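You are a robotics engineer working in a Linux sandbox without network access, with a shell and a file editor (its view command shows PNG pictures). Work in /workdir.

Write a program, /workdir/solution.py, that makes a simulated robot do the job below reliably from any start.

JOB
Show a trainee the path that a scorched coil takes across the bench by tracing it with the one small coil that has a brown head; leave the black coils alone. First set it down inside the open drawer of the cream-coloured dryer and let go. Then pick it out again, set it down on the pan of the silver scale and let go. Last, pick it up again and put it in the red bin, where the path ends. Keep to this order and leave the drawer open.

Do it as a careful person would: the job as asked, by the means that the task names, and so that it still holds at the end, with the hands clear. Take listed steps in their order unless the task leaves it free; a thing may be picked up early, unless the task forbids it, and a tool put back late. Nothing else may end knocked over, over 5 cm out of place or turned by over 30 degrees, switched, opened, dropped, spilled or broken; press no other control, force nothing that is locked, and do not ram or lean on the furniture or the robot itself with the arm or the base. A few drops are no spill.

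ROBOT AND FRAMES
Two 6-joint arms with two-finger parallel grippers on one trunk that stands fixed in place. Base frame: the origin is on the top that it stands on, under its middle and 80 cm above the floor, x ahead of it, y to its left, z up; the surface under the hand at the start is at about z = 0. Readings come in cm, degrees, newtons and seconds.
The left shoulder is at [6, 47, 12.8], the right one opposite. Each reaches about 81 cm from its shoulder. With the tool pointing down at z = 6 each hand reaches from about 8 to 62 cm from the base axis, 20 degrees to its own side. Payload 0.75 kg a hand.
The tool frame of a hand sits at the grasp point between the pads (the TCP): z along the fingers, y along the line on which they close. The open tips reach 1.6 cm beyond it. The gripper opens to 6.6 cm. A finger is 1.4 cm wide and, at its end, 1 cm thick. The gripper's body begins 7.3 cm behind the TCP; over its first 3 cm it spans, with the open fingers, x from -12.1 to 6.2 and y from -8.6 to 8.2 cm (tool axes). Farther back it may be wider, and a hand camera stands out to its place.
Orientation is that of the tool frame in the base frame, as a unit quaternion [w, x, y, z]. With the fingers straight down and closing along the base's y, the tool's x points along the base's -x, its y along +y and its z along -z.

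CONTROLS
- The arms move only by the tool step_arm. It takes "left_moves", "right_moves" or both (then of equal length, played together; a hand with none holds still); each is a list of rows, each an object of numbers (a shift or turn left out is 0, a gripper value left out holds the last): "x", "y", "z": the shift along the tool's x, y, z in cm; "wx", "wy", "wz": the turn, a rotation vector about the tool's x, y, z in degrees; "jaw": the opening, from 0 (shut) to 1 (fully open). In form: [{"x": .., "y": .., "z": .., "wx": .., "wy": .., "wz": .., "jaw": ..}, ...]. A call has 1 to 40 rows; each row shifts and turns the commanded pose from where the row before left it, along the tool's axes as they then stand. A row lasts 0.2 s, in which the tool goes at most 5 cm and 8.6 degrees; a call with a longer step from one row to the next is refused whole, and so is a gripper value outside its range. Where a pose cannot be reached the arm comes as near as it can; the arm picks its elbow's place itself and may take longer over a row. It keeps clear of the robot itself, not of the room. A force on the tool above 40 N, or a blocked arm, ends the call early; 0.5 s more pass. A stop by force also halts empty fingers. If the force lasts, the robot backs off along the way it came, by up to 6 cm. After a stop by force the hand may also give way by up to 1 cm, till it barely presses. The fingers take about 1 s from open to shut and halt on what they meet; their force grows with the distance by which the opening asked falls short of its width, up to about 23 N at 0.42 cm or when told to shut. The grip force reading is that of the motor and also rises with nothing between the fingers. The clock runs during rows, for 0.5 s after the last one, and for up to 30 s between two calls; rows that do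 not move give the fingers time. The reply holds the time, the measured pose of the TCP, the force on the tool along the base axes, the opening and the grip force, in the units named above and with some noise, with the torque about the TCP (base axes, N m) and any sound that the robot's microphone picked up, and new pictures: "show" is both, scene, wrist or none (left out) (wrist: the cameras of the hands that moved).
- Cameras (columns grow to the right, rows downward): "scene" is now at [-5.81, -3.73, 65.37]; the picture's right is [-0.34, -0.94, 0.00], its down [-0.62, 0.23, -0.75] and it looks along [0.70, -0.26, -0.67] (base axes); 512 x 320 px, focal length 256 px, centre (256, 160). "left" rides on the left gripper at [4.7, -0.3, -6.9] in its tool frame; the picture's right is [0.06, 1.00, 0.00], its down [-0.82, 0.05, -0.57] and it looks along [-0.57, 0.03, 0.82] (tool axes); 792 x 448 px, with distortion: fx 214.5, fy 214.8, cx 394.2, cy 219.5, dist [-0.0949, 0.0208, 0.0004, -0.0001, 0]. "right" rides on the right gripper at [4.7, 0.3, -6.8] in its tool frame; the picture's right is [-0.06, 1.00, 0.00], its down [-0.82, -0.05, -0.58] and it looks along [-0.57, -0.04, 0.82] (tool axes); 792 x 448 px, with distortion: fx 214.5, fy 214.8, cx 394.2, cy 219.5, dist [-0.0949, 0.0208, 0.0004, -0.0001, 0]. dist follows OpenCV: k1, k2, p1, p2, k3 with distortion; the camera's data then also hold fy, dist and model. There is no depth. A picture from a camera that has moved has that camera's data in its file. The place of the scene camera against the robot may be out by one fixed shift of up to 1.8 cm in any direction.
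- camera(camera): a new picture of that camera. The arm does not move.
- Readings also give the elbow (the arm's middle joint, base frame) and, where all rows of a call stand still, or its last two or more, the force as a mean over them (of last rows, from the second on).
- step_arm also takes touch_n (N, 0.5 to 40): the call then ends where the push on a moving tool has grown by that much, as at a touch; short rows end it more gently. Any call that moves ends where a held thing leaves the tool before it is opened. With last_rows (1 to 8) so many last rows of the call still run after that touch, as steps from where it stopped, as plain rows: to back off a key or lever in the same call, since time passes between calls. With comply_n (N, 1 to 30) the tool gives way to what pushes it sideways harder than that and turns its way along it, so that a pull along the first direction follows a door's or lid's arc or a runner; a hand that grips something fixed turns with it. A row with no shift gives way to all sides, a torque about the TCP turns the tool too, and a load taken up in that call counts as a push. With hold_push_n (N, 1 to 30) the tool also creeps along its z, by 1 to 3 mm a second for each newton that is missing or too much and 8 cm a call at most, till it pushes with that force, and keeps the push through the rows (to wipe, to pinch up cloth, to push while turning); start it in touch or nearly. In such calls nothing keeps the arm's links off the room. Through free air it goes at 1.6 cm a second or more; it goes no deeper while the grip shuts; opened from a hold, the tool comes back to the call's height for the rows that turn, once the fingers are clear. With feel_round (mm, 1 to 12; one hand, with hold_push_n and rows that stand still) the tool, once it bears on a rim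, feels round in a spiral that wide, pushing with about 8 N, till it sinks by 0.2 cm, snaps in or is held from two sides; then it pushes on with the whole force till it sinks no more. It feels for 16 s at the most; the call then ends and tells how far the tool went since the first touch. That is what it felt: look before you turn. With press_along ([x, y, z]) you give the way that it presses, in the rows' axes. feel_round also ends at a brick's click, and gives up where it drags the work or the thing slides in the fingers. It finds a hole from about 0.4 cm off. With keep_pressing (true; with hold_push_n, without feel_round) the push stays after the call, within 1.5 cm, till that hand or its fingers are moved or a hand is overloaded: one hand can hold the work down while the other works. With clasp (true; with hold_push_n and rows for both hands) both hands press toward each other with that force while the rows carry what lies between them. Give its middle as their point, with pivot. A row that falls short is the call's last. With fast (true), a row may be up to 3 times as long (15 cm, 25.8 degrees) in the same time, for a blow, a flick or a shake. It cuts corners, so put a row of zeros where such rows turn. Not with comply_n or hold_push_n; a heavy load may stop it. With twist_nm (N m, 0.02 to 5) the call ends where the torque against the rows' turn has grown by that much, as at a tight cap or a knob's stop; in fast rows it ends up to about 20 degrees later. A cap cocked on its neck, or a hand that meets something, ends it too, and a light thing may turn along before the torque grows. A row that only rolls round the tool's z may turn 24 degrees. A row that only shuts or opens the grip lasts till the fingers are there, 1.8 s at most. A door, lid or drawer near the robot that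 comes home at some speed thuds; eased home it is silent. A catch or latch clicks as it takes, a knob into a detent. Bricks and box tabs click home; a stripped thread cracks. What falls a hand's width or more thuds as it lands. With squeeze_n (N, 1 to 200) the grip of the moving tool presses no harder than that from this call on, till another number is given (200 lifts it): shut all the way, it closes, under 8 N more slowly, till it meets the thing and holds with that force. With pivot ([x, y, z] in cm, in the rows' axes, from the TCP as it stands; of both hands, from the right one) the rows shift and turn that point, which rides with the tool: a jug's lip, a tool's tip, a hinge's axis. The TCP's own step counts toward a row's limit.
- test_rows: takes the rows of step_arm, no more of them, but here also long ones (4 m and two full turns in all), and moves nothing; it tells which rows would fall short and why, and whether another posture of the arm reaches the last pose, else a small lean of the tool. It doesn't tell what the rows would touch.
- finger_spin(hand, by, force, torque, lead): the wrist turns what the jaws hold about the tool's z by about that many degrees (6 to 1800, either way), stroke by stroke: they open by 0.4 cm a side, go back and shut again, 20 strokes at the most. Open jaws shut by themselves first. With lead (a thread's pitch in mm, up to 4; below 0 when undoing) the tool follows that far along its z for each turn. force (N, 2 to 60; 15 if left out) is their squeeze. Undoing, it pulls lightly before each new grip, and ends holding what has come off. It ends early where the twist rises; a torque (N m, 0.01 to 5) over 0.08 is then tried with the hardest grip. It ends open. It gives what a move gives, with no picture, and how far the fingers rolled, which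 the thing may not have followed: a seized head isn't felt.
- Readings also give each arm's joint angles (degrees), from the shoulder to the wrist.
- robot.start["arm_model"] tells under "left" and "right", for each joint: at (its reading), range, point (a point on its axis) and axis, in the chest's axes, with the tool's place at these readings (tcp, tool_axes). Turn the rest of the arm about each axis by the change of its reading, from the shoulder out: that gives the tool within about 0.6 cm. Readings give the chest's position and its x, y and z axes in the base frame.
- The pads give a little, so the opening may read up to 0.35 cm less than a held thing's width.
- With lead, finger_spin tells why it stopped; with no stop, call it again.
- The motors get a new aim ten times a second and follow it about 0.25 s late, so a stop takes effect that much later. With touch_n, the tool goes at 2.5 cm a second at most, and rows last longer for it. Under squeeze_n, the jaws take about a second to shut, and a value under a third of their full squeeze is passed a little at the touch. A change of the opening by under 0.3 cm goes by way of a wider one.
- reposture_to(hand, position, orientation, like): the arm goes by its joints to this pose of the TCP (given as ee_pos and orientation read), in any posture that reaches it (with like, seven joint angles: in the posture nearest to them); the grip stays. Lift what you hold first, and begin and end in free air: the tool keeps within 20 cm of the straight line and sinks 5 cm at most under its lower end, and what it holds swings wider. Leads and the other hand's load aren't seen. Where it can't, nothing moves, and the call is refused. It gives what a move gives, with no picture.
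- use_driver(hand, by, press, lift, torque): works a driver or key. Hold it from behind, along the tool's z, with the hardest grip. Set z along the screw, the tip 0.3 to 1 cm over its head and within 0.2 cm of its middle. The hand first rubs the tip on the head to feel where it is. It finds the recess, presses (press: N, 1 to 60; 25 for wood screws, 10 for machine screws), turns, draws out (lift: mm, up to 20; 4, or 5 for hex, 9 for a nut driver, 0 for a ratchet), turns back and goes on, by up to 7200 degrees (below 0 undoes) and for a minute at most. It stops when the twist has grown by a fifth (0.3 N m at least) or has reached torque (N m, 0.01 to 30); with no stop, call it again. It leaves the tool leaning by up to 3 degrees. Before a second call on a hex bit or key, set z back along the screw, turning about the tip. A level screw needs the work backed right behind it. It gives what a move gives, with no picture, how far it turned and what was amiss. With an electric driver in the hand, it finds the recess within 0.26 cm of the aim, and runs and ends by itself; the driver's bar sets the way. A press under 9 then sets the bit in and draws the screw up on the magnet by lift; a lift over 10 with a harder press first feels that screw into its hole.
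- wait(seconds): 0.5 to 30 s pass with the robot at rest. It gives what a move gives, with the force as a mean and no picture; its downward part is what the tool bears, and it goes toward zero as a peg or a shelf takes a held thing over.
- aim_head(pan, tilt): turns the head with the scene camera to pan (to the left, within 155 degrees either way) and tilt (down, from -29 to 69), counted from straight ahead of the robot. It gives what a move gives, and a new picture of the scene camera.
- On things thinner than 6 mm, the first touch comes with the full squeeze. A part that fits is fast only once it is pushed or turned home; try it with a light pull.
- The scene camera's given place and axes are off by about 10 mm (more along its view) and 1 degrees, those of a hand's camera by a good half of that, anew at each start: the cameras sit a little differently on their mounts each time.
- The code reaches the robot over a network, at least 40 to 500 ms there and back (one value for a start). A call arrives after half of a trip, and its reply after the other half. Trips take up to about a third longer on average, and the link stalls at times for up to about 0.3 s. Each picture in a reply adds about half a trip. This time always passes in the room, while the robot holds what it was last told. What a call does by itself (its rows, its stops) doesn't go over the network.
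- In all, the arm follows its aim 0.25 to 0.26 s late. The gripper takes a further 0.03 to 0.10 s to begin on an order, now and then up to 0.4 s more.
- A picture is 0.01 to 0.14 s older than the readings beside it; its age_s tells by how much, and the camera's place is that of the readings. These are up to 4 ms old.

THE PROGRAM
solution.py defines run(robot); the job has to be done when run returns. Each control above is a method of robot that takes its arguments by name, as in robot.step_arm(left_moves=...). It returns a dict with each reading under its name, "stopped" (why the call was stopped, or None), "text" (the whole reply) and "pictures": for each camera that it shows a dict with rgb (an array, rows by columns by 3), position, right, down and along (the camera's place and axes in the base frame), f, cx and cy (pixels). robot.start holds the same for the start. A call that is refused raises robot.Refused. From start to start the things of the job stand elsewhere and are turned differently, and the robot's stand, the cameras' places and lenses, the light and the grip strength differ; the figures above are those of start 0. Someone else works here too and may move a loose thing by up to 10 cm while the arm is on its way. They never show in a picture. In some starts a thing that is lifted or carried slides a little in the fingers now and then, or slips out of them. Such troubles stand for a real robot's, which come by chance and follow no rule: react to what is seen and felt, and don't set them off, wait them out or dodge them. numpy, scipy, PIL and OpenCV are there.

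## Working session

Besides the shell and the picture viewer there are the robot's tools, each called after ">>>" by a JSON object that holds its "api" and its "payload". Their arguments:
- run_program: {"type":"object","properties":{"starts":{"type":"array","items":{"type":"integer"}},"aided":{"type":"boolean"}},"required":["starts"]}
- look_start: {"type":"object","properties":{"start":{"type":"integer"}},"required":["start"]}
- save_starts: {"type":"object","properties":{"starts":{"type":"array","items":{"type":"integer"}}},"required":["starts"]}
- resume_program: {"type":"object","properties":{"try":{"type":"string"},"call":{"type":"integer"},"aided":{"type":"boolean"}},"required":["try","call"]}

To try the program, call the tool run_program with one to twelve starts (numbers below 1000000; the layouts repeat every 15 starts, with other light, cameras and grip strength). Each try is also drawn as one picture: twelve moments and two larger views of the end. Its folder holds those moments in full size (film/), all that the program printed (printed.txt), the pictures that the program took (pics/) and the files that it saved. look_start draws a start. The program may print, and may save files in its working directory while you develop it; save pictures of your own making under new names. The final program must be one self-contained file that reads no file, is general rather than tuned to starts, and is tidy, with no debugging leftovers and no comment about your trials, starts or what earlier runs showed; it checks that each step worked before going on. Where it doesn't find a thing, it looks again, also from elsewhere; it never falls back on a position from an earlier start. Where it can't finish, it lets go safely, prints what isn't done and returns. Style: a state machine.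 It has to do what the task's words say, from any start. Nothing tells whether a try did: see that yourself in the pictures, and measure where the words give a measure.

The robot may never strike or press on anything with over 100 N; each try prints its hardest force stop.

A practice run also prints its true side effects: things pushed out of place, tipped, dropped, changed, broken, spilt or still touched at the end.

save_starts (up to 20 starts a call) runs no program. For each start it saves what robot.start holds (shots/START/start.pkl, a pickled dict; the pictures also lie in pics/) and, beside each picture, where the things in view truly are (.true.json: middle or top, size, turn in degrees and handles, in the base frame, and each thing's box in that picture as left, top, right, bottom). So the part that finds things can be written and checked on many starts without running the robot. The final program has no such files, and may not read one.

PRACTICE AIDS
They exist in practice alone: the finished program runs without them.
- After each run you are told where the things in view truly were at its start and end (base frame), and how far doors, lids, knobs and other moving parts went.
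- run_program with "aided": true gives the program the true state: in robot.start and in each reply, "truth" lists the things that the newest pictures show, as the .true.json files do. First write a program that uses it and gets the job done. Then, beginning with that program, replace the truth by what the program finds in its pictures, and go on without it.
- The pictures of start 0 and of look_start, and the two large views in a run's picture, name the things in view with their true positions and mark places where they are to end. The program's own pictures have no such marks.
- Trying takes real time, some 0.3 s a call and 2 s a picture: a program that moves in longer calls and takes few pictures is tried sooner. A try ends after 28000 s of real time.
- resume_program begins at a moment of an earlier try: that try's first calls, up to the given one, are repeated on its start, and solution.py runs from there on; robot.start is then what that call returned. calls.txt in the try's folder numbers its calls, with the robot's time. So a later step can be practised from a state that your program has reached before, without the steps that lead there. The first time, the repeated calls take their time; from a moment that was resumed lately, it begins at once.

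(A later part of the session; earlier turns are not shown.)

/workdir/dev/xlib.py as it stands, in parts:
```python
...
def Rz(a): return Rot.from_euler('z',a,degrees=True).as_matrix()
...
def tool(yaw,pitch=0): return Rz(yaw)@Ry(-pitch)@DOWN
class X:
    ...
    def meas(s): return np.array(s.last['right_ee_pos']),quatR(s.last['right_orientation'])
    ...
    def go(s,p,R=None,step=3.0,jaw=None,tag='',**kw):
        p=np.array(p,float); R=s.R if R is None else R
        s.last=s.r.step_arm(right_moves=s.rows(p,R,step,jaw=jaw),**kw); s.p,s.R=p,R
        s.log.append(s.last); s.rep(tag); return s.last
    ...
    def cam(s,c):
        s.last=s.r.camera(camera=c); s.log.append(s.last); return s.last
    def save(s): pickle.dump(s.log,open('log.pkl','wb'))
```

View /workdir/pics/m1.png

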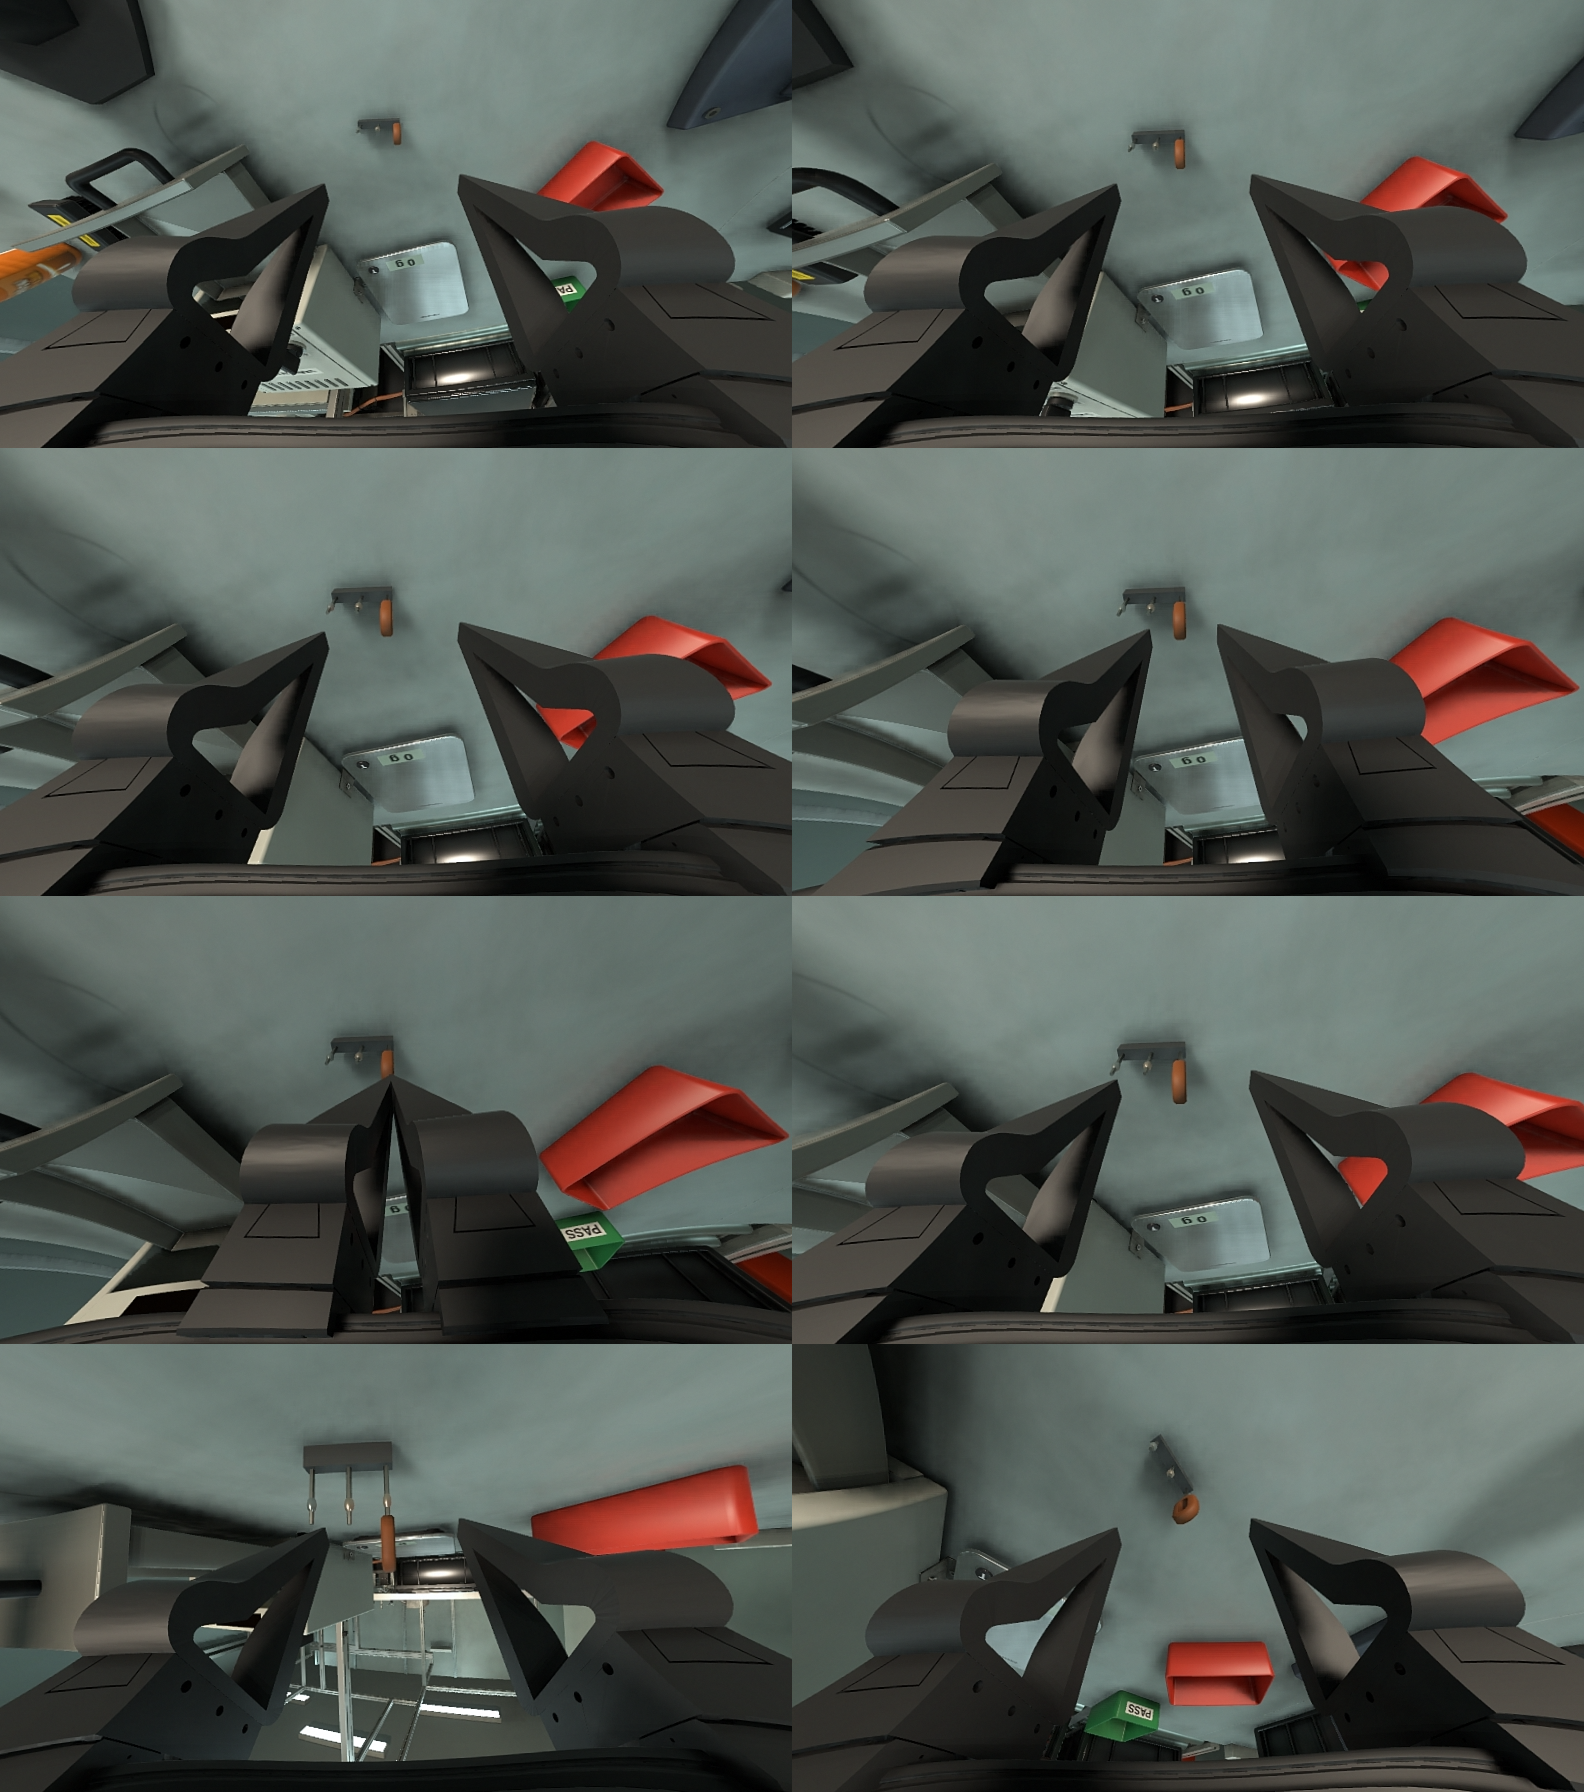

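View /workdir/pics/m2.png

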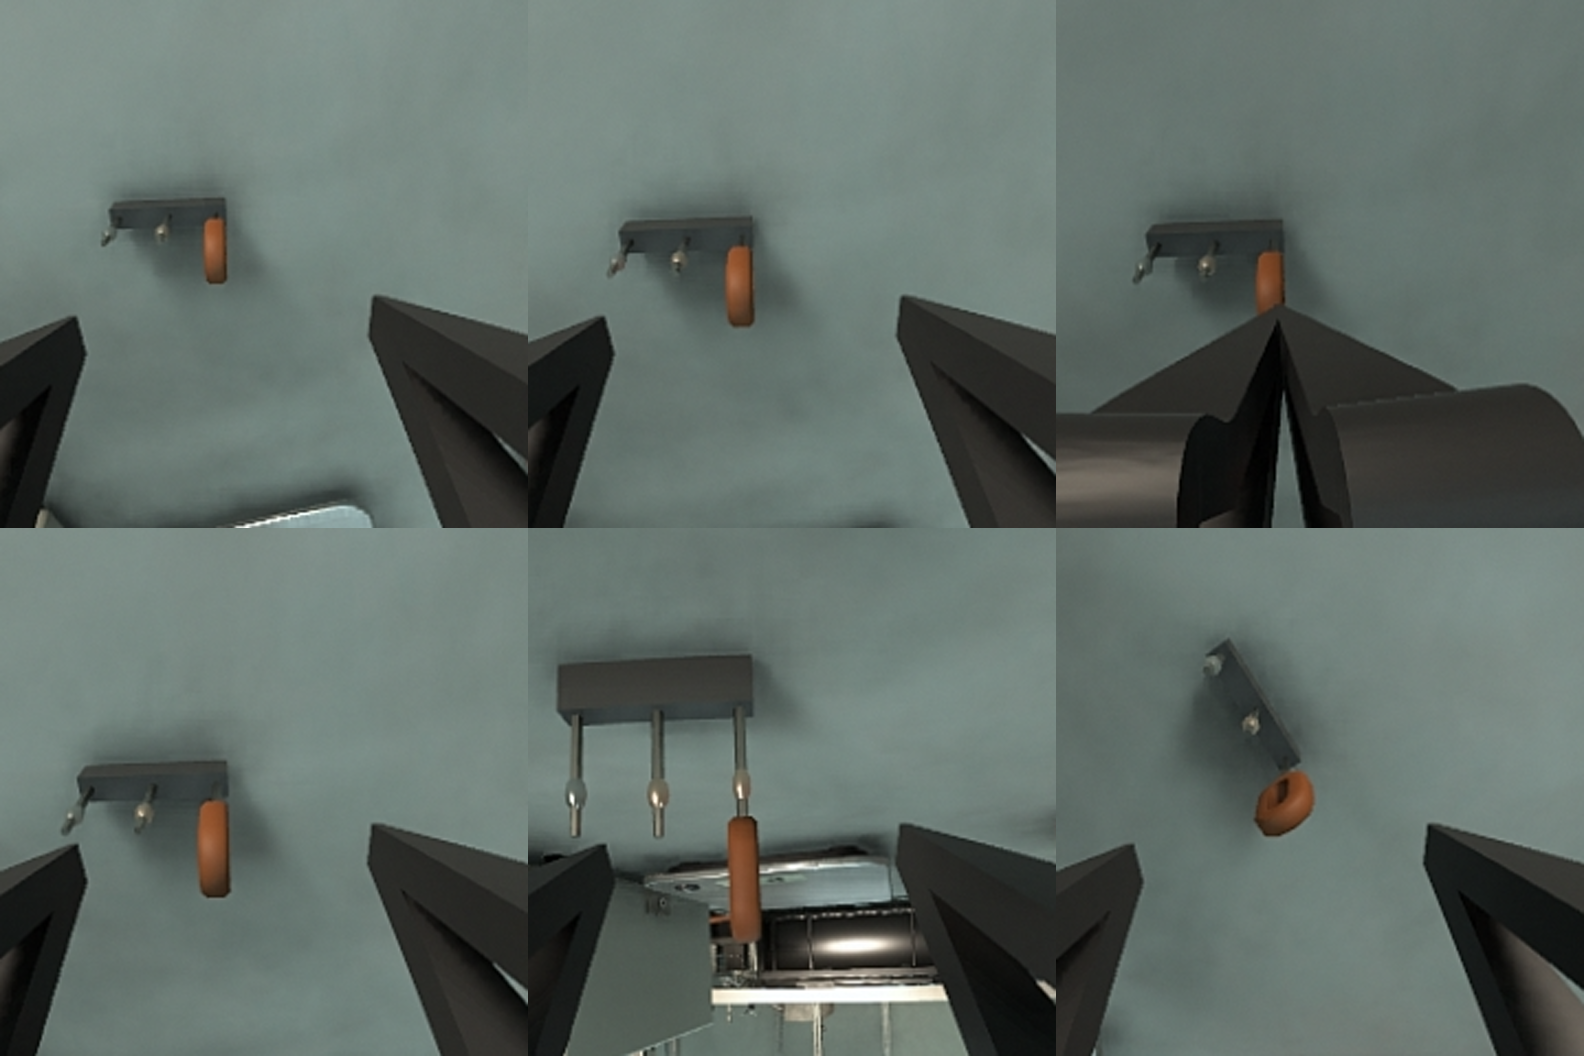

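```bash
cd /workdir; cat >> dev/xlib.py <<'E'
    def settle(s,p,R=None,tol=0.12,n=5,**kw):
        p=np.array(p,float); s.go(p,R,tag='go',**kw)
        for i in range(n):
            e=p-s.meas()[0]
            if np.abs(e).max()<tol: break
            s.go(s.p+0.8*e,tag='  fix'); print('      left',p-s.meas()[0])
    def coil(s):
        T=[t for t in s.last['truth'] if t['name']=='coil part' and t['centre'][1]<25][0]
        print('   coil',T); return T
    def thing(s,n): return [t for t in s.last['truth'] if t['name']==n][0]
E
cat > dev/e2.py <<'E'
def run(robot):
    x=X(robot)
    def ringof():
        T=x.coil()
        c=np.array(T['centre']); a=np.radians(T['yaw']); u=np.array([np.cos(a),np.sin(a),0])
        ring=c+u*1.95; ring[2]=T['foot_top_z'][0]+5.35
        return ring,T['yaw']-90
    def pick(pitch):
        ring,yaw=ringof(); R=tool(yaw,pitch); tcp=ring-R[:,2]*1.0
        x.go(tcp+[0,0,8],R,jaw=0.6,show='wrist')
        x.go(tcp+[0,0,3],R)
        x.settle(tcp,R); x.cam('right'); x.coil()
        x.go(x.p,jaw=0.0,squeeze_n=15,show='wrist'); x.coil()
        x.go(x.p+[0,0,4],step=1.5,show='wrist'); x.coil()
        return tcp-ring+[0,0,5.35]
    def put(p,R):
        x.go(p+[0,0,10],R,show='both'); x.coil()
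        x.go(p+[0,0,2],R,show='wrist'); x.coil()
        x.go(p+[0,0,1.2],R); x.coil()
        for i in range(8):
            x.go(x.p-[0,0,0.3],tag='down'); print('       z above',x.meas()[0][2]-p[2],x.coil()['foot_top_z'],x.last['right_moment'])
        x.cam('right')
        x.go(x.p,jaw=0.4,show='wrist'); x.coil()
        x.go(x.p+[0,0,6],step=1.5,show='wrist'); x.coil()
    try:
        off=pick(0)
        x.go(x.p+[0,0,9])
        put(np.array([32,-49,3.])+off,tool(0,0))
        off=pick(30)
        x.go(x.p+[0,0,9])
        x.go([33,-25,22],tool(20,30))
        put(np.array([58,-22,1.8])+off,tool(20,30))
        off=pick(45)
        x.go(x.p+[0,0,6])
        put(np.array([46.9,0.5,0.7])+Rz(29)@off,tool(49,45))
    finally: x.save()
E
cat dev/xlib.py dev/e2.py > solution.py
```

```text
(no output)
```

>>> {"api": "run_program", "payload": {"starts": [0], "aided": true}}

```text
start 0: the program ran to its end; ended at 74 s after 67 calls; force stops 0; side effects: none; picture: runs/004_start0/film.png
truly, at the start (base frame, cm): coil part middle [29.2, -22.0, 3.4], turned 73.0 degrees; dryer drawer tray top [35.0, -49.0, 3.0], turned -90.0 degrees; parts scale pan top [60.6, -25.5, 1.8], turned -90.0 degrees; reject bin middle [46.9, 0.5, 2.5], turned -138.0 degrees; coil part middle [38.4, 48.8, 14.2], turned -92.0 degrees; coil part middle [47.2, 48.6, 14.2], turned -91.0 degrees; coil part middle [47.1, 42.5, 14.2], turned -91.0 degrees; coil part middle [47.3, 54.7, 14.2], turned -91.0 degrees; coil part middle [29.5, 42.9, 14.2], turned -91.0 degrees; coil part middle [38.2, 36.6, 14.2], turned -91.0 degrees; coil part middle [29.7, 55.0, 14.2], turned -91.0 degrees; coil part middle [38.7, 61.0, 14.2], turned -91.0 degrees; coil part middle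 [47.0, 36.5, 14.2], turned -91.0 degrees; dryer power switch middle [48.0, -40.5, 15.6], turned to 0.0 degrees (shut 0.0, open 90.0); coil part middle [29.8, 61.2, 14.2], turned -90.0 degrees; rework tray middle [45.0, 48.5, 6.0], turned -91.0 degrees
truly, at the end (base frame, cm): coil part middle [49.1, -0.7, 3.8], turned 140.0 degrees; dryer drawer tray top [35.2, -49.0, 3.0], turned -90.0 degrees; parts scale pan top [60.6, -25.5, 1.8], turned -90.0 degrees; reject bin middle [46.9, 0.5, 2.5], turned -138.0 degrees; coil part middle [38.4, 48.8, 14.2], turned -92.0 degrees; coil part middle [47.2, 48.6, 14.2], turned -91.0 degrees; coil part middle [47.1, 42.5, 14.2], turned -91.0 degrees; coil part middle [47.3, 54.7, 14.2], turned -91.0 degrees; coil part middle [29.5, 42.9, 14.2], turned -91.0 degrees; coil part middle [38.2, 36.6, 14.2], turned -91.0 degrees; coil part middle [29.7, 55.0, 14.2], turned -91.0 degrees; coil part middle [38.7, 61.0, 14.2], turned -91.0 degrees; coil part middle [47.0, 36.5, 14.2], turned -91.0 degrees; coil part middle [29.8, 61.2, 14.2], turned -90.0 degrees; rework tray middle [45.0, 48.5, 6.0], turned -91.0 degrees; press ram middle [28.5, 18.0, 16.8], slid to -0.0 (shut 0.0, open 3.1)
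truly, parts that move: dryer power switch turns from 0 (shut) to 90 (open) degrees: 0 at the start, 0 to 0 on the way, 0 at the end; parts scale tare button slides from 0 (shut) to 2 (open) mm: -0 at the start, -0 to -0 on the way, -0 at the end; dryer drawer slides from 0 (shut) to 160 (open) mm: 160 at the start, 157.7 to 160 on the way, 157.7 at the end; dryer heat switch turns from 0 (shut) to 90 (open) degrees: 0 at the start, 0 to 0 on the way, 0 at the end; press lever turns from 0 (shut) to 65 (open) degrees: -0 at the start, -0 to -0 on the way, -0 at the end; press ram slides from 0 (shut) to 31 (open) mm: -0 at the start, -0 to -0 on the way, -0 at the end
3218813453 [1.4, 8.3] [-0.21, 0.26, -0.02]
down t 66.8 cmd [46.46 -0.06  7.06] err [ 0.15 -0.04  0.15] rot [-0.14 -0.26 -0.26] F [0.7, 1.2, 4.6] op 0.6 14.2 stop None
   coil {'name': 'coil part', 'centre': [48.5, -0.6, 4.5], 'size': [4.6, 1.7, 6.7], 'yaw': 141.0, 'tilt': 3, 'foot_top_z': [1.0, 7.9]}
       z above 0.4528932188134531 [1.0, 7.9] [-0.27, 0.23, 0.01]
down t 67.6 cmd [46.46 -0.06  6.76] err [0.2  0.01 0.12] rot [-0.14 -0.26 -0.26] F [0.9, 0.1, 4.3] op 0.6 14.1 stop None
   coil {'name': 'coil part', 'centre': [48.5, -0.6, 4.2], 'size': [4.6, 1.7, 6.7], 'yaw': 141.0, 'tilt': 3, 'foot_top_z': [0.7, 7.6]}
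       z above 0.12289321881345305 [0.7, 7.6] [-0.21, 0.29, -0.07]
down t 68.4 cmd [46.46 -0.06  6.46] err [0.18 0.01 0.22] rot [ 0.02 -0.35 -0.2 ] F [1.9, 1.5, 4.2] op 0.6 14.0 stop None
   coil {'name': 'coil part', 'centre': [48.5, -0.6, 4.0], 'size': [4.6, 1.7, 6.7], 'yaw': 141.0, 'tilt': 3, 'foot_top_z': [0.5, 7.4]}
       z above -0.07710678118654712 [0.5, 7.4] [-0.23, 0.29, -0.04]
down t 69.2 cmd [46.46 -0.06  6.16] err [0.2  0.06 0.41] rot [ 0.06 -0.45 -0.21] F [1.8, 1.6, 6.6] op 0.6 14.4 stop None
   coil {'name': 'coil part', 'centre': [48.6, -0.5, 3.9], 'size': [4.6, 1.7, 6.7], 'yaw': 141.0, 'tilt': 3, 'foot_top_z': [0.4, 7.3]}
       z above -0.18710678118654656 [0.4, 7.3] [-0.22, 0.27, -0.03]
down t 70.0 cmd [46.46 -0.06  5.86] err [0.24 0.11 0.69] rot [ 0.26 -0.63 -0.17] F [-0.4, -0.7, 8.2] op 0.6 14.5 stop None
   coil {'name': 'coil part', 'centre': [48.6, -0.5, 3.8], 'size': [4.6, 1.7, 6.7], 'yaw': 141.0, 'tilt': 3, 'foot_top_z': [0.4, 7.3]}
       z above -0.20710678118654702 [0.4, 7.3] [-0.23, 0.24, -0.03]
down t 70.9 cmd [46.46 -0.06  5.56] err [0.32 0.16 0.99] rot [ 0.66 -0.9  -0.15] F [-0.2, 1.0, 9.2] op 0.6 13.9 stop None
   coil {'name': 'coil part', 'centre': [48.7, -0.4, 3.8], 'size': [4.6, 1.7, 6.7], 'yaw': 141.0, 'tilt': 3, 'foot_top_z': [0.4, 7.3]}
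       z above -0.20710678118654702 [0.4, 7.3] [-0.29, 0.31, -0.03]
 t 72.2 cmd [46.46 -0.06  5.56] err [0.25 0.04 0.23] rot [-0.12 -0.41 -0.14] F [0.5, -0.2, 2.9] op 2.68 0.0 stop None
   coil {'name': 'coil part', 'centre': [49.1, -0.7, 3.8], 'size': [4.6, 1.7, 6.7], 'yaw': 140.0, 'tilt': 0, 'foot_top_z': [0.4, 7.1]}
 t 73.7 cmd [46.46 -0.06 11.56] err [ 0.1  -0.33 -2.69] rot [-2.3   1.36 -0.42] F [-0.3, -0.1, -7.0] op 2.68 0.1 stop None
   coil {'name': 'coil part', 'centre': [49.1, -0.7, 3.8], 'size': [4.6, 1.7, 6.7], 'yaw': 140.0, 'tilt': 0, 'foot_top_z': [0.4, 7.1]}
```

```bash
cd /workdir/runs/004_start0; python3 - <<'E'
import pickle,numpy as np,re
L=pickle.load(open('log.pkl','rb'))
cmds=[l for l in open('printed.txt') if ' cmd ' in l]
j=0
for i,r in enumerate(L[1:],1):
    T=[t for t in r['truth'] if t['name']=='coil part' and t['centre'][1]<25][0]
    m=[c for c in cmds if f" t {r['time']} " in c]
    c=re.search(r'cmd \[(.*?)\]',m[0]).group(1).split() if m else ''
    print(i,' '.join(c),'|',*r['right_ee_pos'],'Fz',r['right_contact_force'][2],'op',r['right_opening'],r['right_grasp_force'],'|',*T['centre'],T['yaw'],T['tilt'],T['foot_top_z'][0],[k for k in r if 'sound' in k or 'hear' in k] or '')
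E
```

```text
1 29.77 -20.14 14.35 | 29.88 -20.43 14.56 Fz 1.0 op 4.0 0.0 | 29.2 -22.0 3.4 73.0 0 0.0 
2 29.77 -20.14 9.35 | 29.98 -20.09 9.8 Fz 4.6 op 4.0 0.0 | 29.2 -22.0 3.4 73.0 0 0.0 
3 29.77 -20.14 6.35 | 29.93 -20.1 6.82 Fz 5.4 op 4.0 0.0 | 29.2 -22.0 3.4 73.0 0 0.0 
4 29.64 -20.16 5.97 | 29.87 -20.14 6.4 Fz 5.5 op 4.0 0.0 | 29.2 -22.0 3.4 73.0 0 0.0 Traceback (most recent call last):
  File "<stdin>", line 7, in <module>
KeyError: 'time'
```

View /workdir/runs/004_start0/film.png

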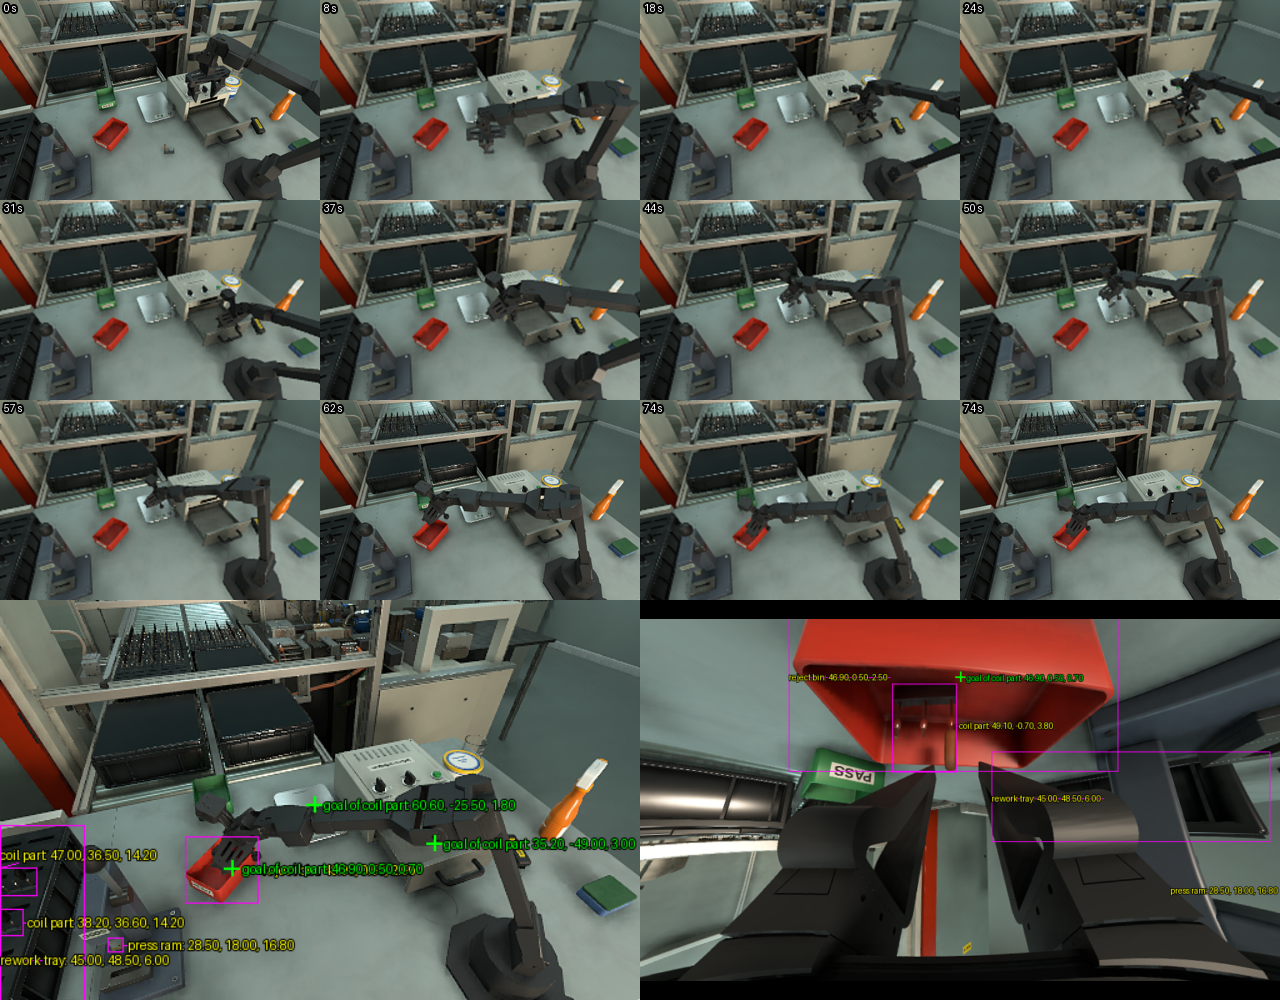

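```bash
cd /workdir/runs/004_start0; python3 - <<'E'
import pickle,numpy as np,re
L=pickle.load(open('log.pkl','rb'))
cmds=[l for l in open('printed.txt') if ' cmd ' in l]
for i,r in enumerate(L[1:],1):
    if 'time' not in r: print(i,'cam',list(r)); continue
    T=[t for t in r['truth'] if t['name']=='coil part' and t['centre'][1]<25][0]
    D=[t['top'][0] for t in r['truth'] if t['name']=='dryer drawer tray']
    m=[c for c in cmds if f" t {r['time']} " in c]
    c=re.search(r'cmd \[(.*?)\]',m[0]).group(1).split() if m else ''
    print(i,' '.join(c),'|',*r['right_ee_pos'],'Fz',r['right_contact_force'][2],'op',r['right_opening'],r['right_grasp_force'],'|',*T['centre'],T['yaw'],T['tilt'],T['foot_top_z'][0],D)
print(set(k for r in L for k in r))
E
```

```text
1 29.77 -20.14 14.35 | 29.88 -20.43 14.56 Fz 1.0 op 4.0 0.0 | 29.2 -22.0 3.4 73.0 0 0.0 [35.0]
2 29.77 -20.14 9.35 | 29.98 -20.09 9.8 Fz 4.6 op 4.0 0.0 | 29.2 -22.0 3.4 73.0 0 0.0 [35.0]
3 29.77 -20.14 6.35 | 29.93 -20.1 6.82 Fz 5.4 op 4.0 0.0 | 29.2 -22.0 3.4 73.0 0 0.0 [35.0]
4 29.64 -20.16 5.97 | 29.87 -20.14 6.4 Fz 5.5 op 4.0 0.0 | 29.2 -22.0 3.4 73.0 0 0.0 [35.0]
5 cam ['stopped', 'text', 'taken', 'truth', 'pictures']
6 29.64 -20.16 5.97 | 29.86 -20.15 6.23 Fz 6.1 op 0.57 14.4 | 29.3 -22.0 3.3 75.0 0 0.0 [35.0]
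7 29.64 -20.16 9.97 | 29.63 -20.45 8.85 Fz -7.6 op 0.57 14.1 | 29.0 -22.3 6.0 75.0 2 2.6 [35.0]
8 29.64 -20.16 18.97 | 29.77 -20.25 17.75 Fz -6.4 op 0.57 13.5 | 29.1 -22.0 14.9 75.0 2 11.5 [35.0]
9 32. -49. 19.35 | 32.0 -48.85 18.99 Fz -2.4 op 0.57 14.3 | 31.9 -50.9 16.3 92.0 2 12.9 [35.0]
10 32. -49. 11.35 | 32.17 -48.98 11.78 Fz 4.9 op 0.57 13.8 | 32.1 -51.1 9.1 92.0 1 5.7 [35.0]
11 32. -49. 10.55 | 32.2 -48.98 10.9 Fz 5.3 op 0.57 13.8 | 32.1 -51.0 8.2 92.0 1 4.8 [35.0]
12 32. -49. 10.25 | 32.17 -48.98 10.59 Fz 5.9 op 0.57 13.7 | 32.0 -51.0 7.9 92.0 1 4.5 [35.0]
13 32. -49. 9.95 | 32.14 -48.96 10.31 Fz 5.3 op 0.57 13.8 | 32.0 -51.0 7.6 92.0 1 4.2 [35.0]
14 32. -49. 9.65 | 32.2 -48.96 10.02 Fz 6.1 op 0.57 14.1 | 32.1 -51.0 7.3 92.0 1 3.9 [35.0]
15 32. -49. 9.35 | 32.17 -48.99 9.69 Fz 5.4 op 0.57 13.9 | 32.1 -51.0 7.0 92.0 1 3.6 [35.0]
16 32. -49. 9.05 | 32.14 -48.98 9.37 Fz 5.6 op 0.57 14.0 | 32.0 -51.0 6.7 92.0 1 3.3 [35.0]
17 32. -49. 8.75 | 32.14 -48.94 9.14 Fz 5.0 op 0.57 14.8 | 32.0 -51.0 6.4 92.0 1 3.0 [35.0]
18 32. -49. 8.45 | 32.29 -48.96 9.06 Fz 14.2 op 0.57 14.3 | 32.2 -51.0 6.4 92.0 1 3.0 [35.1]
19 32. -49. 8.15 | 32.47 -48.98 8.97 Fz 18.5 op 0.58 14.5 | 32.3 -51.0 6.4 92.0 1 3.0 [35.2]
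20 cam ['stopped', 'text', 'taken', 'truth', 'pictures']
21 32. -49. 8.15 | 32.22 -48.9 8.49 Fz 5.6 op 2.68 0.1 | 32.3 -51.4 6.4 92.0 0 3.0 [35.2]
22 32. -49. 14.15 | 31.87 -48.91 13.45 Fz -7.3 op 2.68 0.0 | 32.3 -51.4 6.4 92.0 0 3.0 [35.2]
23 31.73 -49.47 17.22 | 31.76 -49.35 17.06 Fz 3.7 op 3.97 0.1 | 32.3 -51.4 6.4 92.0 0 3.0 [35.2]
24 31.73 -49.47 12.22 | 31.78 -49.38 12.73 Fz 5.9 op 3.97 0.1 | 32.3 -51.4 6.4 92.0 0 3.0 [35.2]
25 31.73 -49.47 9.22 | 31.79 -49.43 9.79 Fz 5.9 op 3.97 0.1 | 32.3 -51.4 6.4 92.0 0 3.0 [35.2]
26 31.69 -49.5 8.76 | 31.82 -49.41 9.2 Fz 7.4 op 3.97 0.0 | 32.3 -51.4 6.4 92.0 0 3.0 [35.2]
27 cam ['stopped', 'text', 'taken', 'truth', 'pictures']
28 31.69 -49.5 8.76 | 31.82 -49.4 9.04 Fz 4.8 op 0.58 13.6 | 32.4 -51.4 6.4 94.0 2 3.0 [35.2]
29 31.69 -49.5 12.76 | 31.5 -49.32 12.11 Fz -8.5 op 0.58 14.9 | 32.0 -51.3 9.4 94.0 2 6.0 [35.2]
30 31.69 -49.5 21.76 | 31.69 -49.39 21.03 Fz -5.8 op 0.58 13.9 | 32.3 -51.5 18.4 94.0 2 14.9 [35.2]
31 33. -25. 22. | 32.79 -25.26 21.86 Fz -4.6 op 0.58 14.0 | 34.0 -26.7 19.2 112.0 3 15.8 [35.2]
32 57.5 -22.02 18.02 | 57.29 -22.07 17.87 Fz -4.5 op 0.58 14.4 | 58.5 -23.6 15.3 112.0 3 11.9 [35.2]
33 57.5 -22.02 10.02 | 57.62 -21.83 10.43 Fz 5.1 op 0.58 13.9 | 58.8 -23.4 7.9 113.0 2 4.4 [35.2]
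34 57.5 -22.02 9.22 | 57.66 -21.84 9.59 Fz 4.3 op 0.58 14.0 | 58.9 -23.4 7.0 113.0 2 3.6 [35.2]
35 57.5 -22.02 8.92 | 57.66 -21.84 9.29 Fz 4.8 op 0.58 13.8 | 58.9 -23.4 6.7 113.0 2 3.3 [35.2]
36 57.5 -22.02 8.62 | 57.62 -21.88 8.94 Fz 4.8 op 0.58 13.8 | 58.8 -23.4 6.4 113.0 2 2.9 [35.2]
37 57.5 -22.02 8.32 | 57.61 -21.87 8.72 Fz 4.9 op 0.58 13.7 | 58.8 -23.4 6.1 113.0 2 2.7 [35.2]
38 57.5 -22.02 8.02 | 57.63 -21.87 8.42 Fz 5.0 op 0.58 14.9 | 58.8 -23.4 5.9 113.0 2 2.4 [35.2]
39 57.5 -22.02 7.72 | 57.62 -21.86 8.1 Fz 4.7 op 0.58 14.1 | 58.8 -23.4 5.5 113.0 2 2.1 [35.2]
40 57.5 -22.02 7.42 | 57.62 -21.87 7.84 Fz 5.1 op 0.58 13.8 | 58.8 -23.4 5.3 113.0 2 1.8 [35.2]
41 57.5 -22.02 7.12 | 57.69 -21.82 7.79 Fz 7.4 op 0.58 14.4 | 58.9 -23.4 5.2 113.0 2 1.8 [35.2]
42 57.5 -22.02 6.82 | 57.77 -21.81 7.79 Fz 9.8 op 0.58 13.7 | 59.0 -23.3 5.2 113.0 2 1.8 [35.2]
43 cam ['stopped', 'text', 'taken', 'truth', 'pictures']
44 57.5 -22.02 6.82 | 57.66 -21.87 7.13 Fz 5.3 op 2.7 0.2 | 59.2 -23.8 5.2 113.0 0 1.8 [35.2]
45 57.5 -22.02 12.82 | 57.4 -22.09 10.56 Fz -6.1 op 2.7 0.1 | 59.2 -23.8 5.2 113.0 0 1.8 [35.2]
46 57.79 -22.28 15.86 | 57.82 -22.08 14.14 Fz -1.2 op 3.99 0.1 | 59.2 -23.8 5.2 113.0 0 1.8 [35.2]
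47 57.79 -22.28 10.86 | 57.86 -22.09 11.28 Fz 5.2 op 3.99 0.0 | 59.2 -23.8 5.2 113.0 0 1.8 [35.2]
48 57.79 -22.28 7.86 | 57.91 -22.06 8.26 Fz 6.1 op 3.99 0.1 | 59.2 -23.8 5.2 113.0 0 1.8 [35.2]
49 57.69 -22.46 7.53 | 57.85 -22.2 7.92 Fz 5.3 op 3.99 0.2 | 59.2 -23.8 5.2 113.0 0 1.8 [35.2]
50 cam ['stopped', 'text', 'taken', 'truth', 'pictures']
51 57.69 -22.46 7.53 | 57.84 -22.44 7.76 Fz 3.2 op 0.6 14.1 | 59.3 -23.7 5.2 115.0 2 1.8 [35.2]
52 57.69 -22.46 11.53 | 57.53 -22.65 9.33 Fz -7.9 op 0.6 13.7 | 58.9 -24.0 6.8 114.0 3 3.3 [35.2]
53 57.69 -22.46 17.53 | 57.7 -22.63 15.33 Fz -7.4 op 0.6 14.0 | 59.1 -23.9 12.8 114.0 3 9.3 [35.2]
54 46.46 -0.06 16.76 | 46.65 -0.38 16.44 Fz -3.1 op 0.6 14.0 | 48.6 -0.9 13.7 140.0 3 10.2 [35.2]
55 46.46 -0.06 8.76 | 46.57 -0.17 9.02 Fz 4.5 op 0.6 14.7 | 48.5 -0.7 6.3 141.0 3 2.8 [35.2]
56 46.46 -0.06 7.96 | 46.61 -0.18 8.2 Fz 5.7 op 0.6 14.3 | 48.5 -0.7 5.5 141.0 3 2.0 [35.2]
57 46.46 -0.06 7.66 | 46.62 -0.11 7.87 Fz 4.8 op 0.6 13.9 | 48.5 -0.6 5.1 141.0 3 1.7 [35.2]
58 46.46 -0.06 7.36 | 46.59 -0.11 7.55 Fz 4.1 op 0.6 14.4 | 48.5 -0.6 4.8 141.0 3 1.4 [35.2]
59 46.46 -0.06 7.06 | 46.61 -0.1 7.21 Fz 4.6 op 0.6 14.2 | 48.5 -0.6 4.5 141.0 3 1.0 [35.2]
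60 46.46 -0.06 6.76 | 46.66 -0.05 6.88 Fz 4.3 op 0.6 14.1 | 48.5 -0.6 4.2 141.0 3 0.7 [35.2]
61 46.46 -0.06 6.46 | 46.64 -0.05 6.68 Fz 4.2 op 0.6 14.0 | 48.5 -0.6 4.0 141.0 3 0.5 [35.2]
62 46.46 -0.06 6.16 | 46.66 -0.0 6.57 Fz 6.6 op 0.6 14.4 | 48.6 -0.5 3.9 141.0 3 0.4 [35.2]
63 46.46 -0.06 5.86 | 46.7 0.05 6.55 Fz 8.2 op 0.6 14.5 | 48.6 -0.5 3.8 141.0 3 0.4 [35.2]
64 46.46 -0.06 5.56 | 46.78 0.1 6.55 Fz 9.2 op 0.6 13.9 | 48.7 -0.4 3.8 141.0 3 0.4 [35.2]
65 cam ['stopped', 'text', 'taken', 'truth', 'pictures']
66 46.46 -0.06 5.56 | 46.71 -0.02 5.79 Fz 2.9 op 2.68 0.0 | 49.1 -0.7 3.8 140.0 0 0.4 [35.2]
67 46.46 -0.06 11.56 | 46.56 -0.39 8.87 Fz -7.0 op 2.68 0.1 | 49.1 -0.7 3.8 140.0 0 0.4 [35.2]
{'time', 'right_joint angles', 'arm_model', 'right_grasp_force', 'right_ee_pos', 'left_orientation', 'right_orientation', 'left_mean force', 'taken', 'left_elbow', 'truth', 'right_elbow', 'right_contact_force', 'left_ee_pos', 'left_joint angles', 'left_opening', 'left_moment', 'left_contact_force', 'right_moment', 'pictures', 'right_opening', 'stopped', "right joints allow a turn about the tool's z of", 'head pan, tilt', 'text', 'left_grasp_force', 'chest position', 'right_mean force', 'chest axes'}
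```

```bash
cd /workdir/runs/004_start0; ls pics/*right.png | tr '\n' ' '; python3 -c "
import cv2,numpy as np
ims=[cv2.imread(f'pics/{n:03d}_right.png')[:330] for n in [7,9,23,27,32,46,54,55]]
cv2.imwrite('../../pics/m1.png',np.vstack([np.hstack(ims[i*2:i*2+2]) for i in range(4)])[:,:])
"
```

```text
pics/000_right.png pics/001_right.png pics/005_right.png pics/006_right.png pics/008_right.png pics/010_right.png pics/011_right.png pics/022_right.png pics/023_right.png pics/024_right.png pics/026_right.png pics/030_right.png pics/031_right.png pics/033_right.png pics/037_right.png pics/038_right.png pics/049_right.png pics/050_right.png pics/051_right.png pics/053_right.png pics/057_right.png pics/058_right.png pics/060_right.png pics/062_right.png pics/063_right.png pics/074_right.png pics/075_right.png pics/076_right.png [ WARN:0@0.035] global loadsave.cpp:275 findDecoder imread_('pics/007_right.png'): can't open/read file: check file path/integrity
Traceback (most recent call last):
  File "<string>", line 3, in <module>
    ims=[cv2.imread(f'pics/{n:03d}_right.png')[:330] for n in [7,9,23,27,32,46,54,55]]
         ~~~~~~~~~~~~~~~~~~~~~~~~~~~~~~~~~~~~~^^^^^^
TypeError: 'NoneType' object is not subscriptable
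```

View /workdir/pics/m1.png

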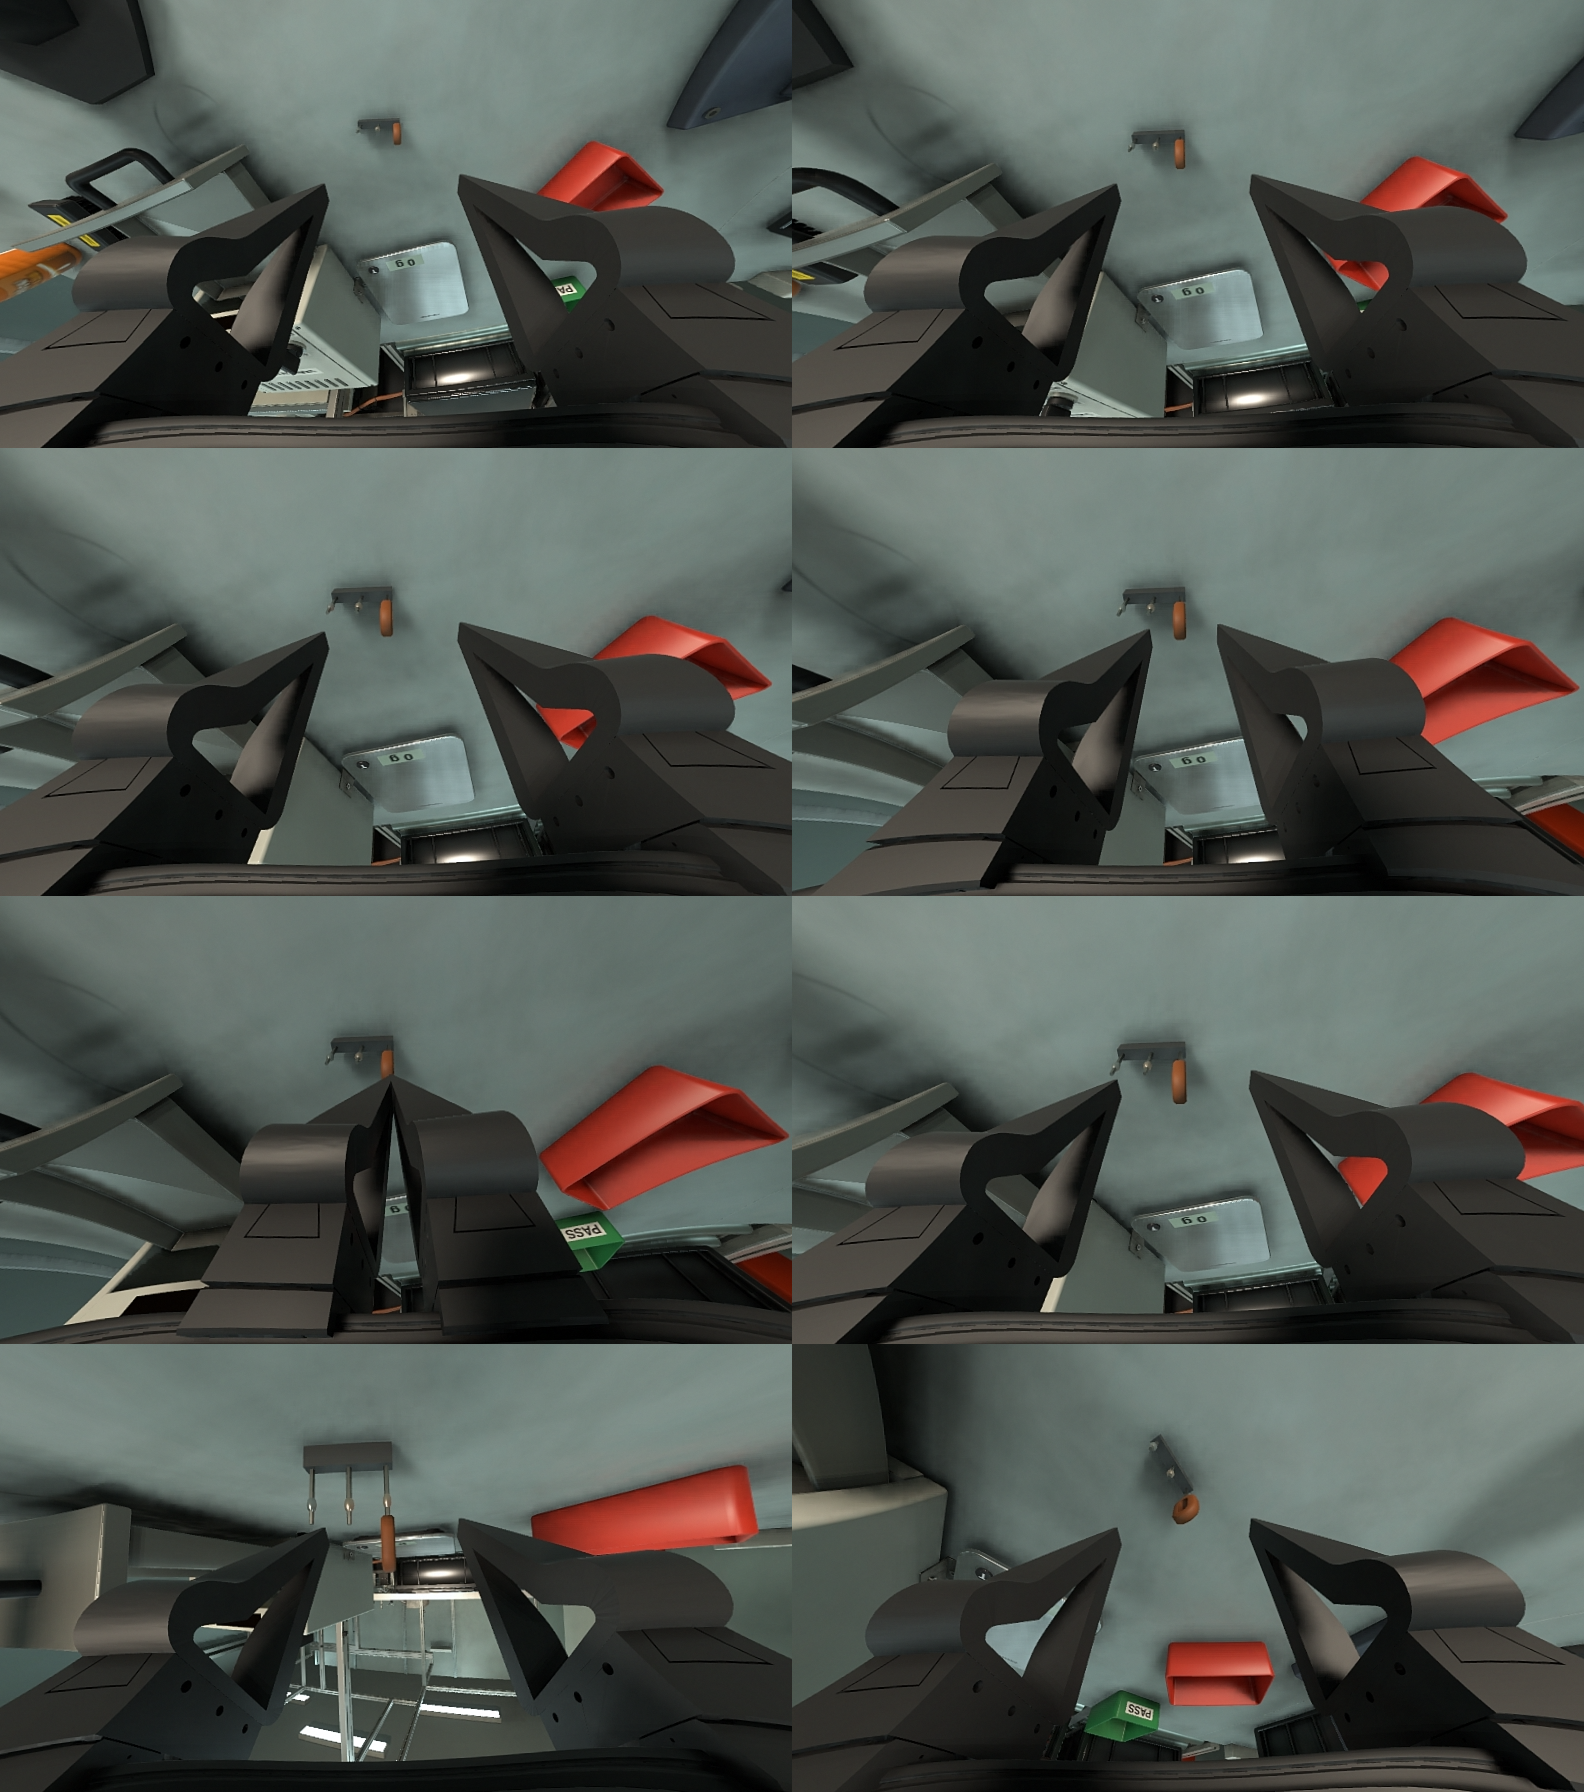

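```bash
cd /workdir/runs/004_start0; python3 -c "
import cv2,numpy as np,pickle
L=pickle.load(open('log.pkl','rb'))
ims=[L[n]['pictures']['right']['rgb'][:300,:,::-1] for n in [7,9,23,27,32,46,54,55]]
cv2.imwrite('../../pics/m3.png',np.vstack([np.hstack(ims[i*2:i*2+2]) for i in range(4)])[:,:])
"
```

```text
(no output)
```

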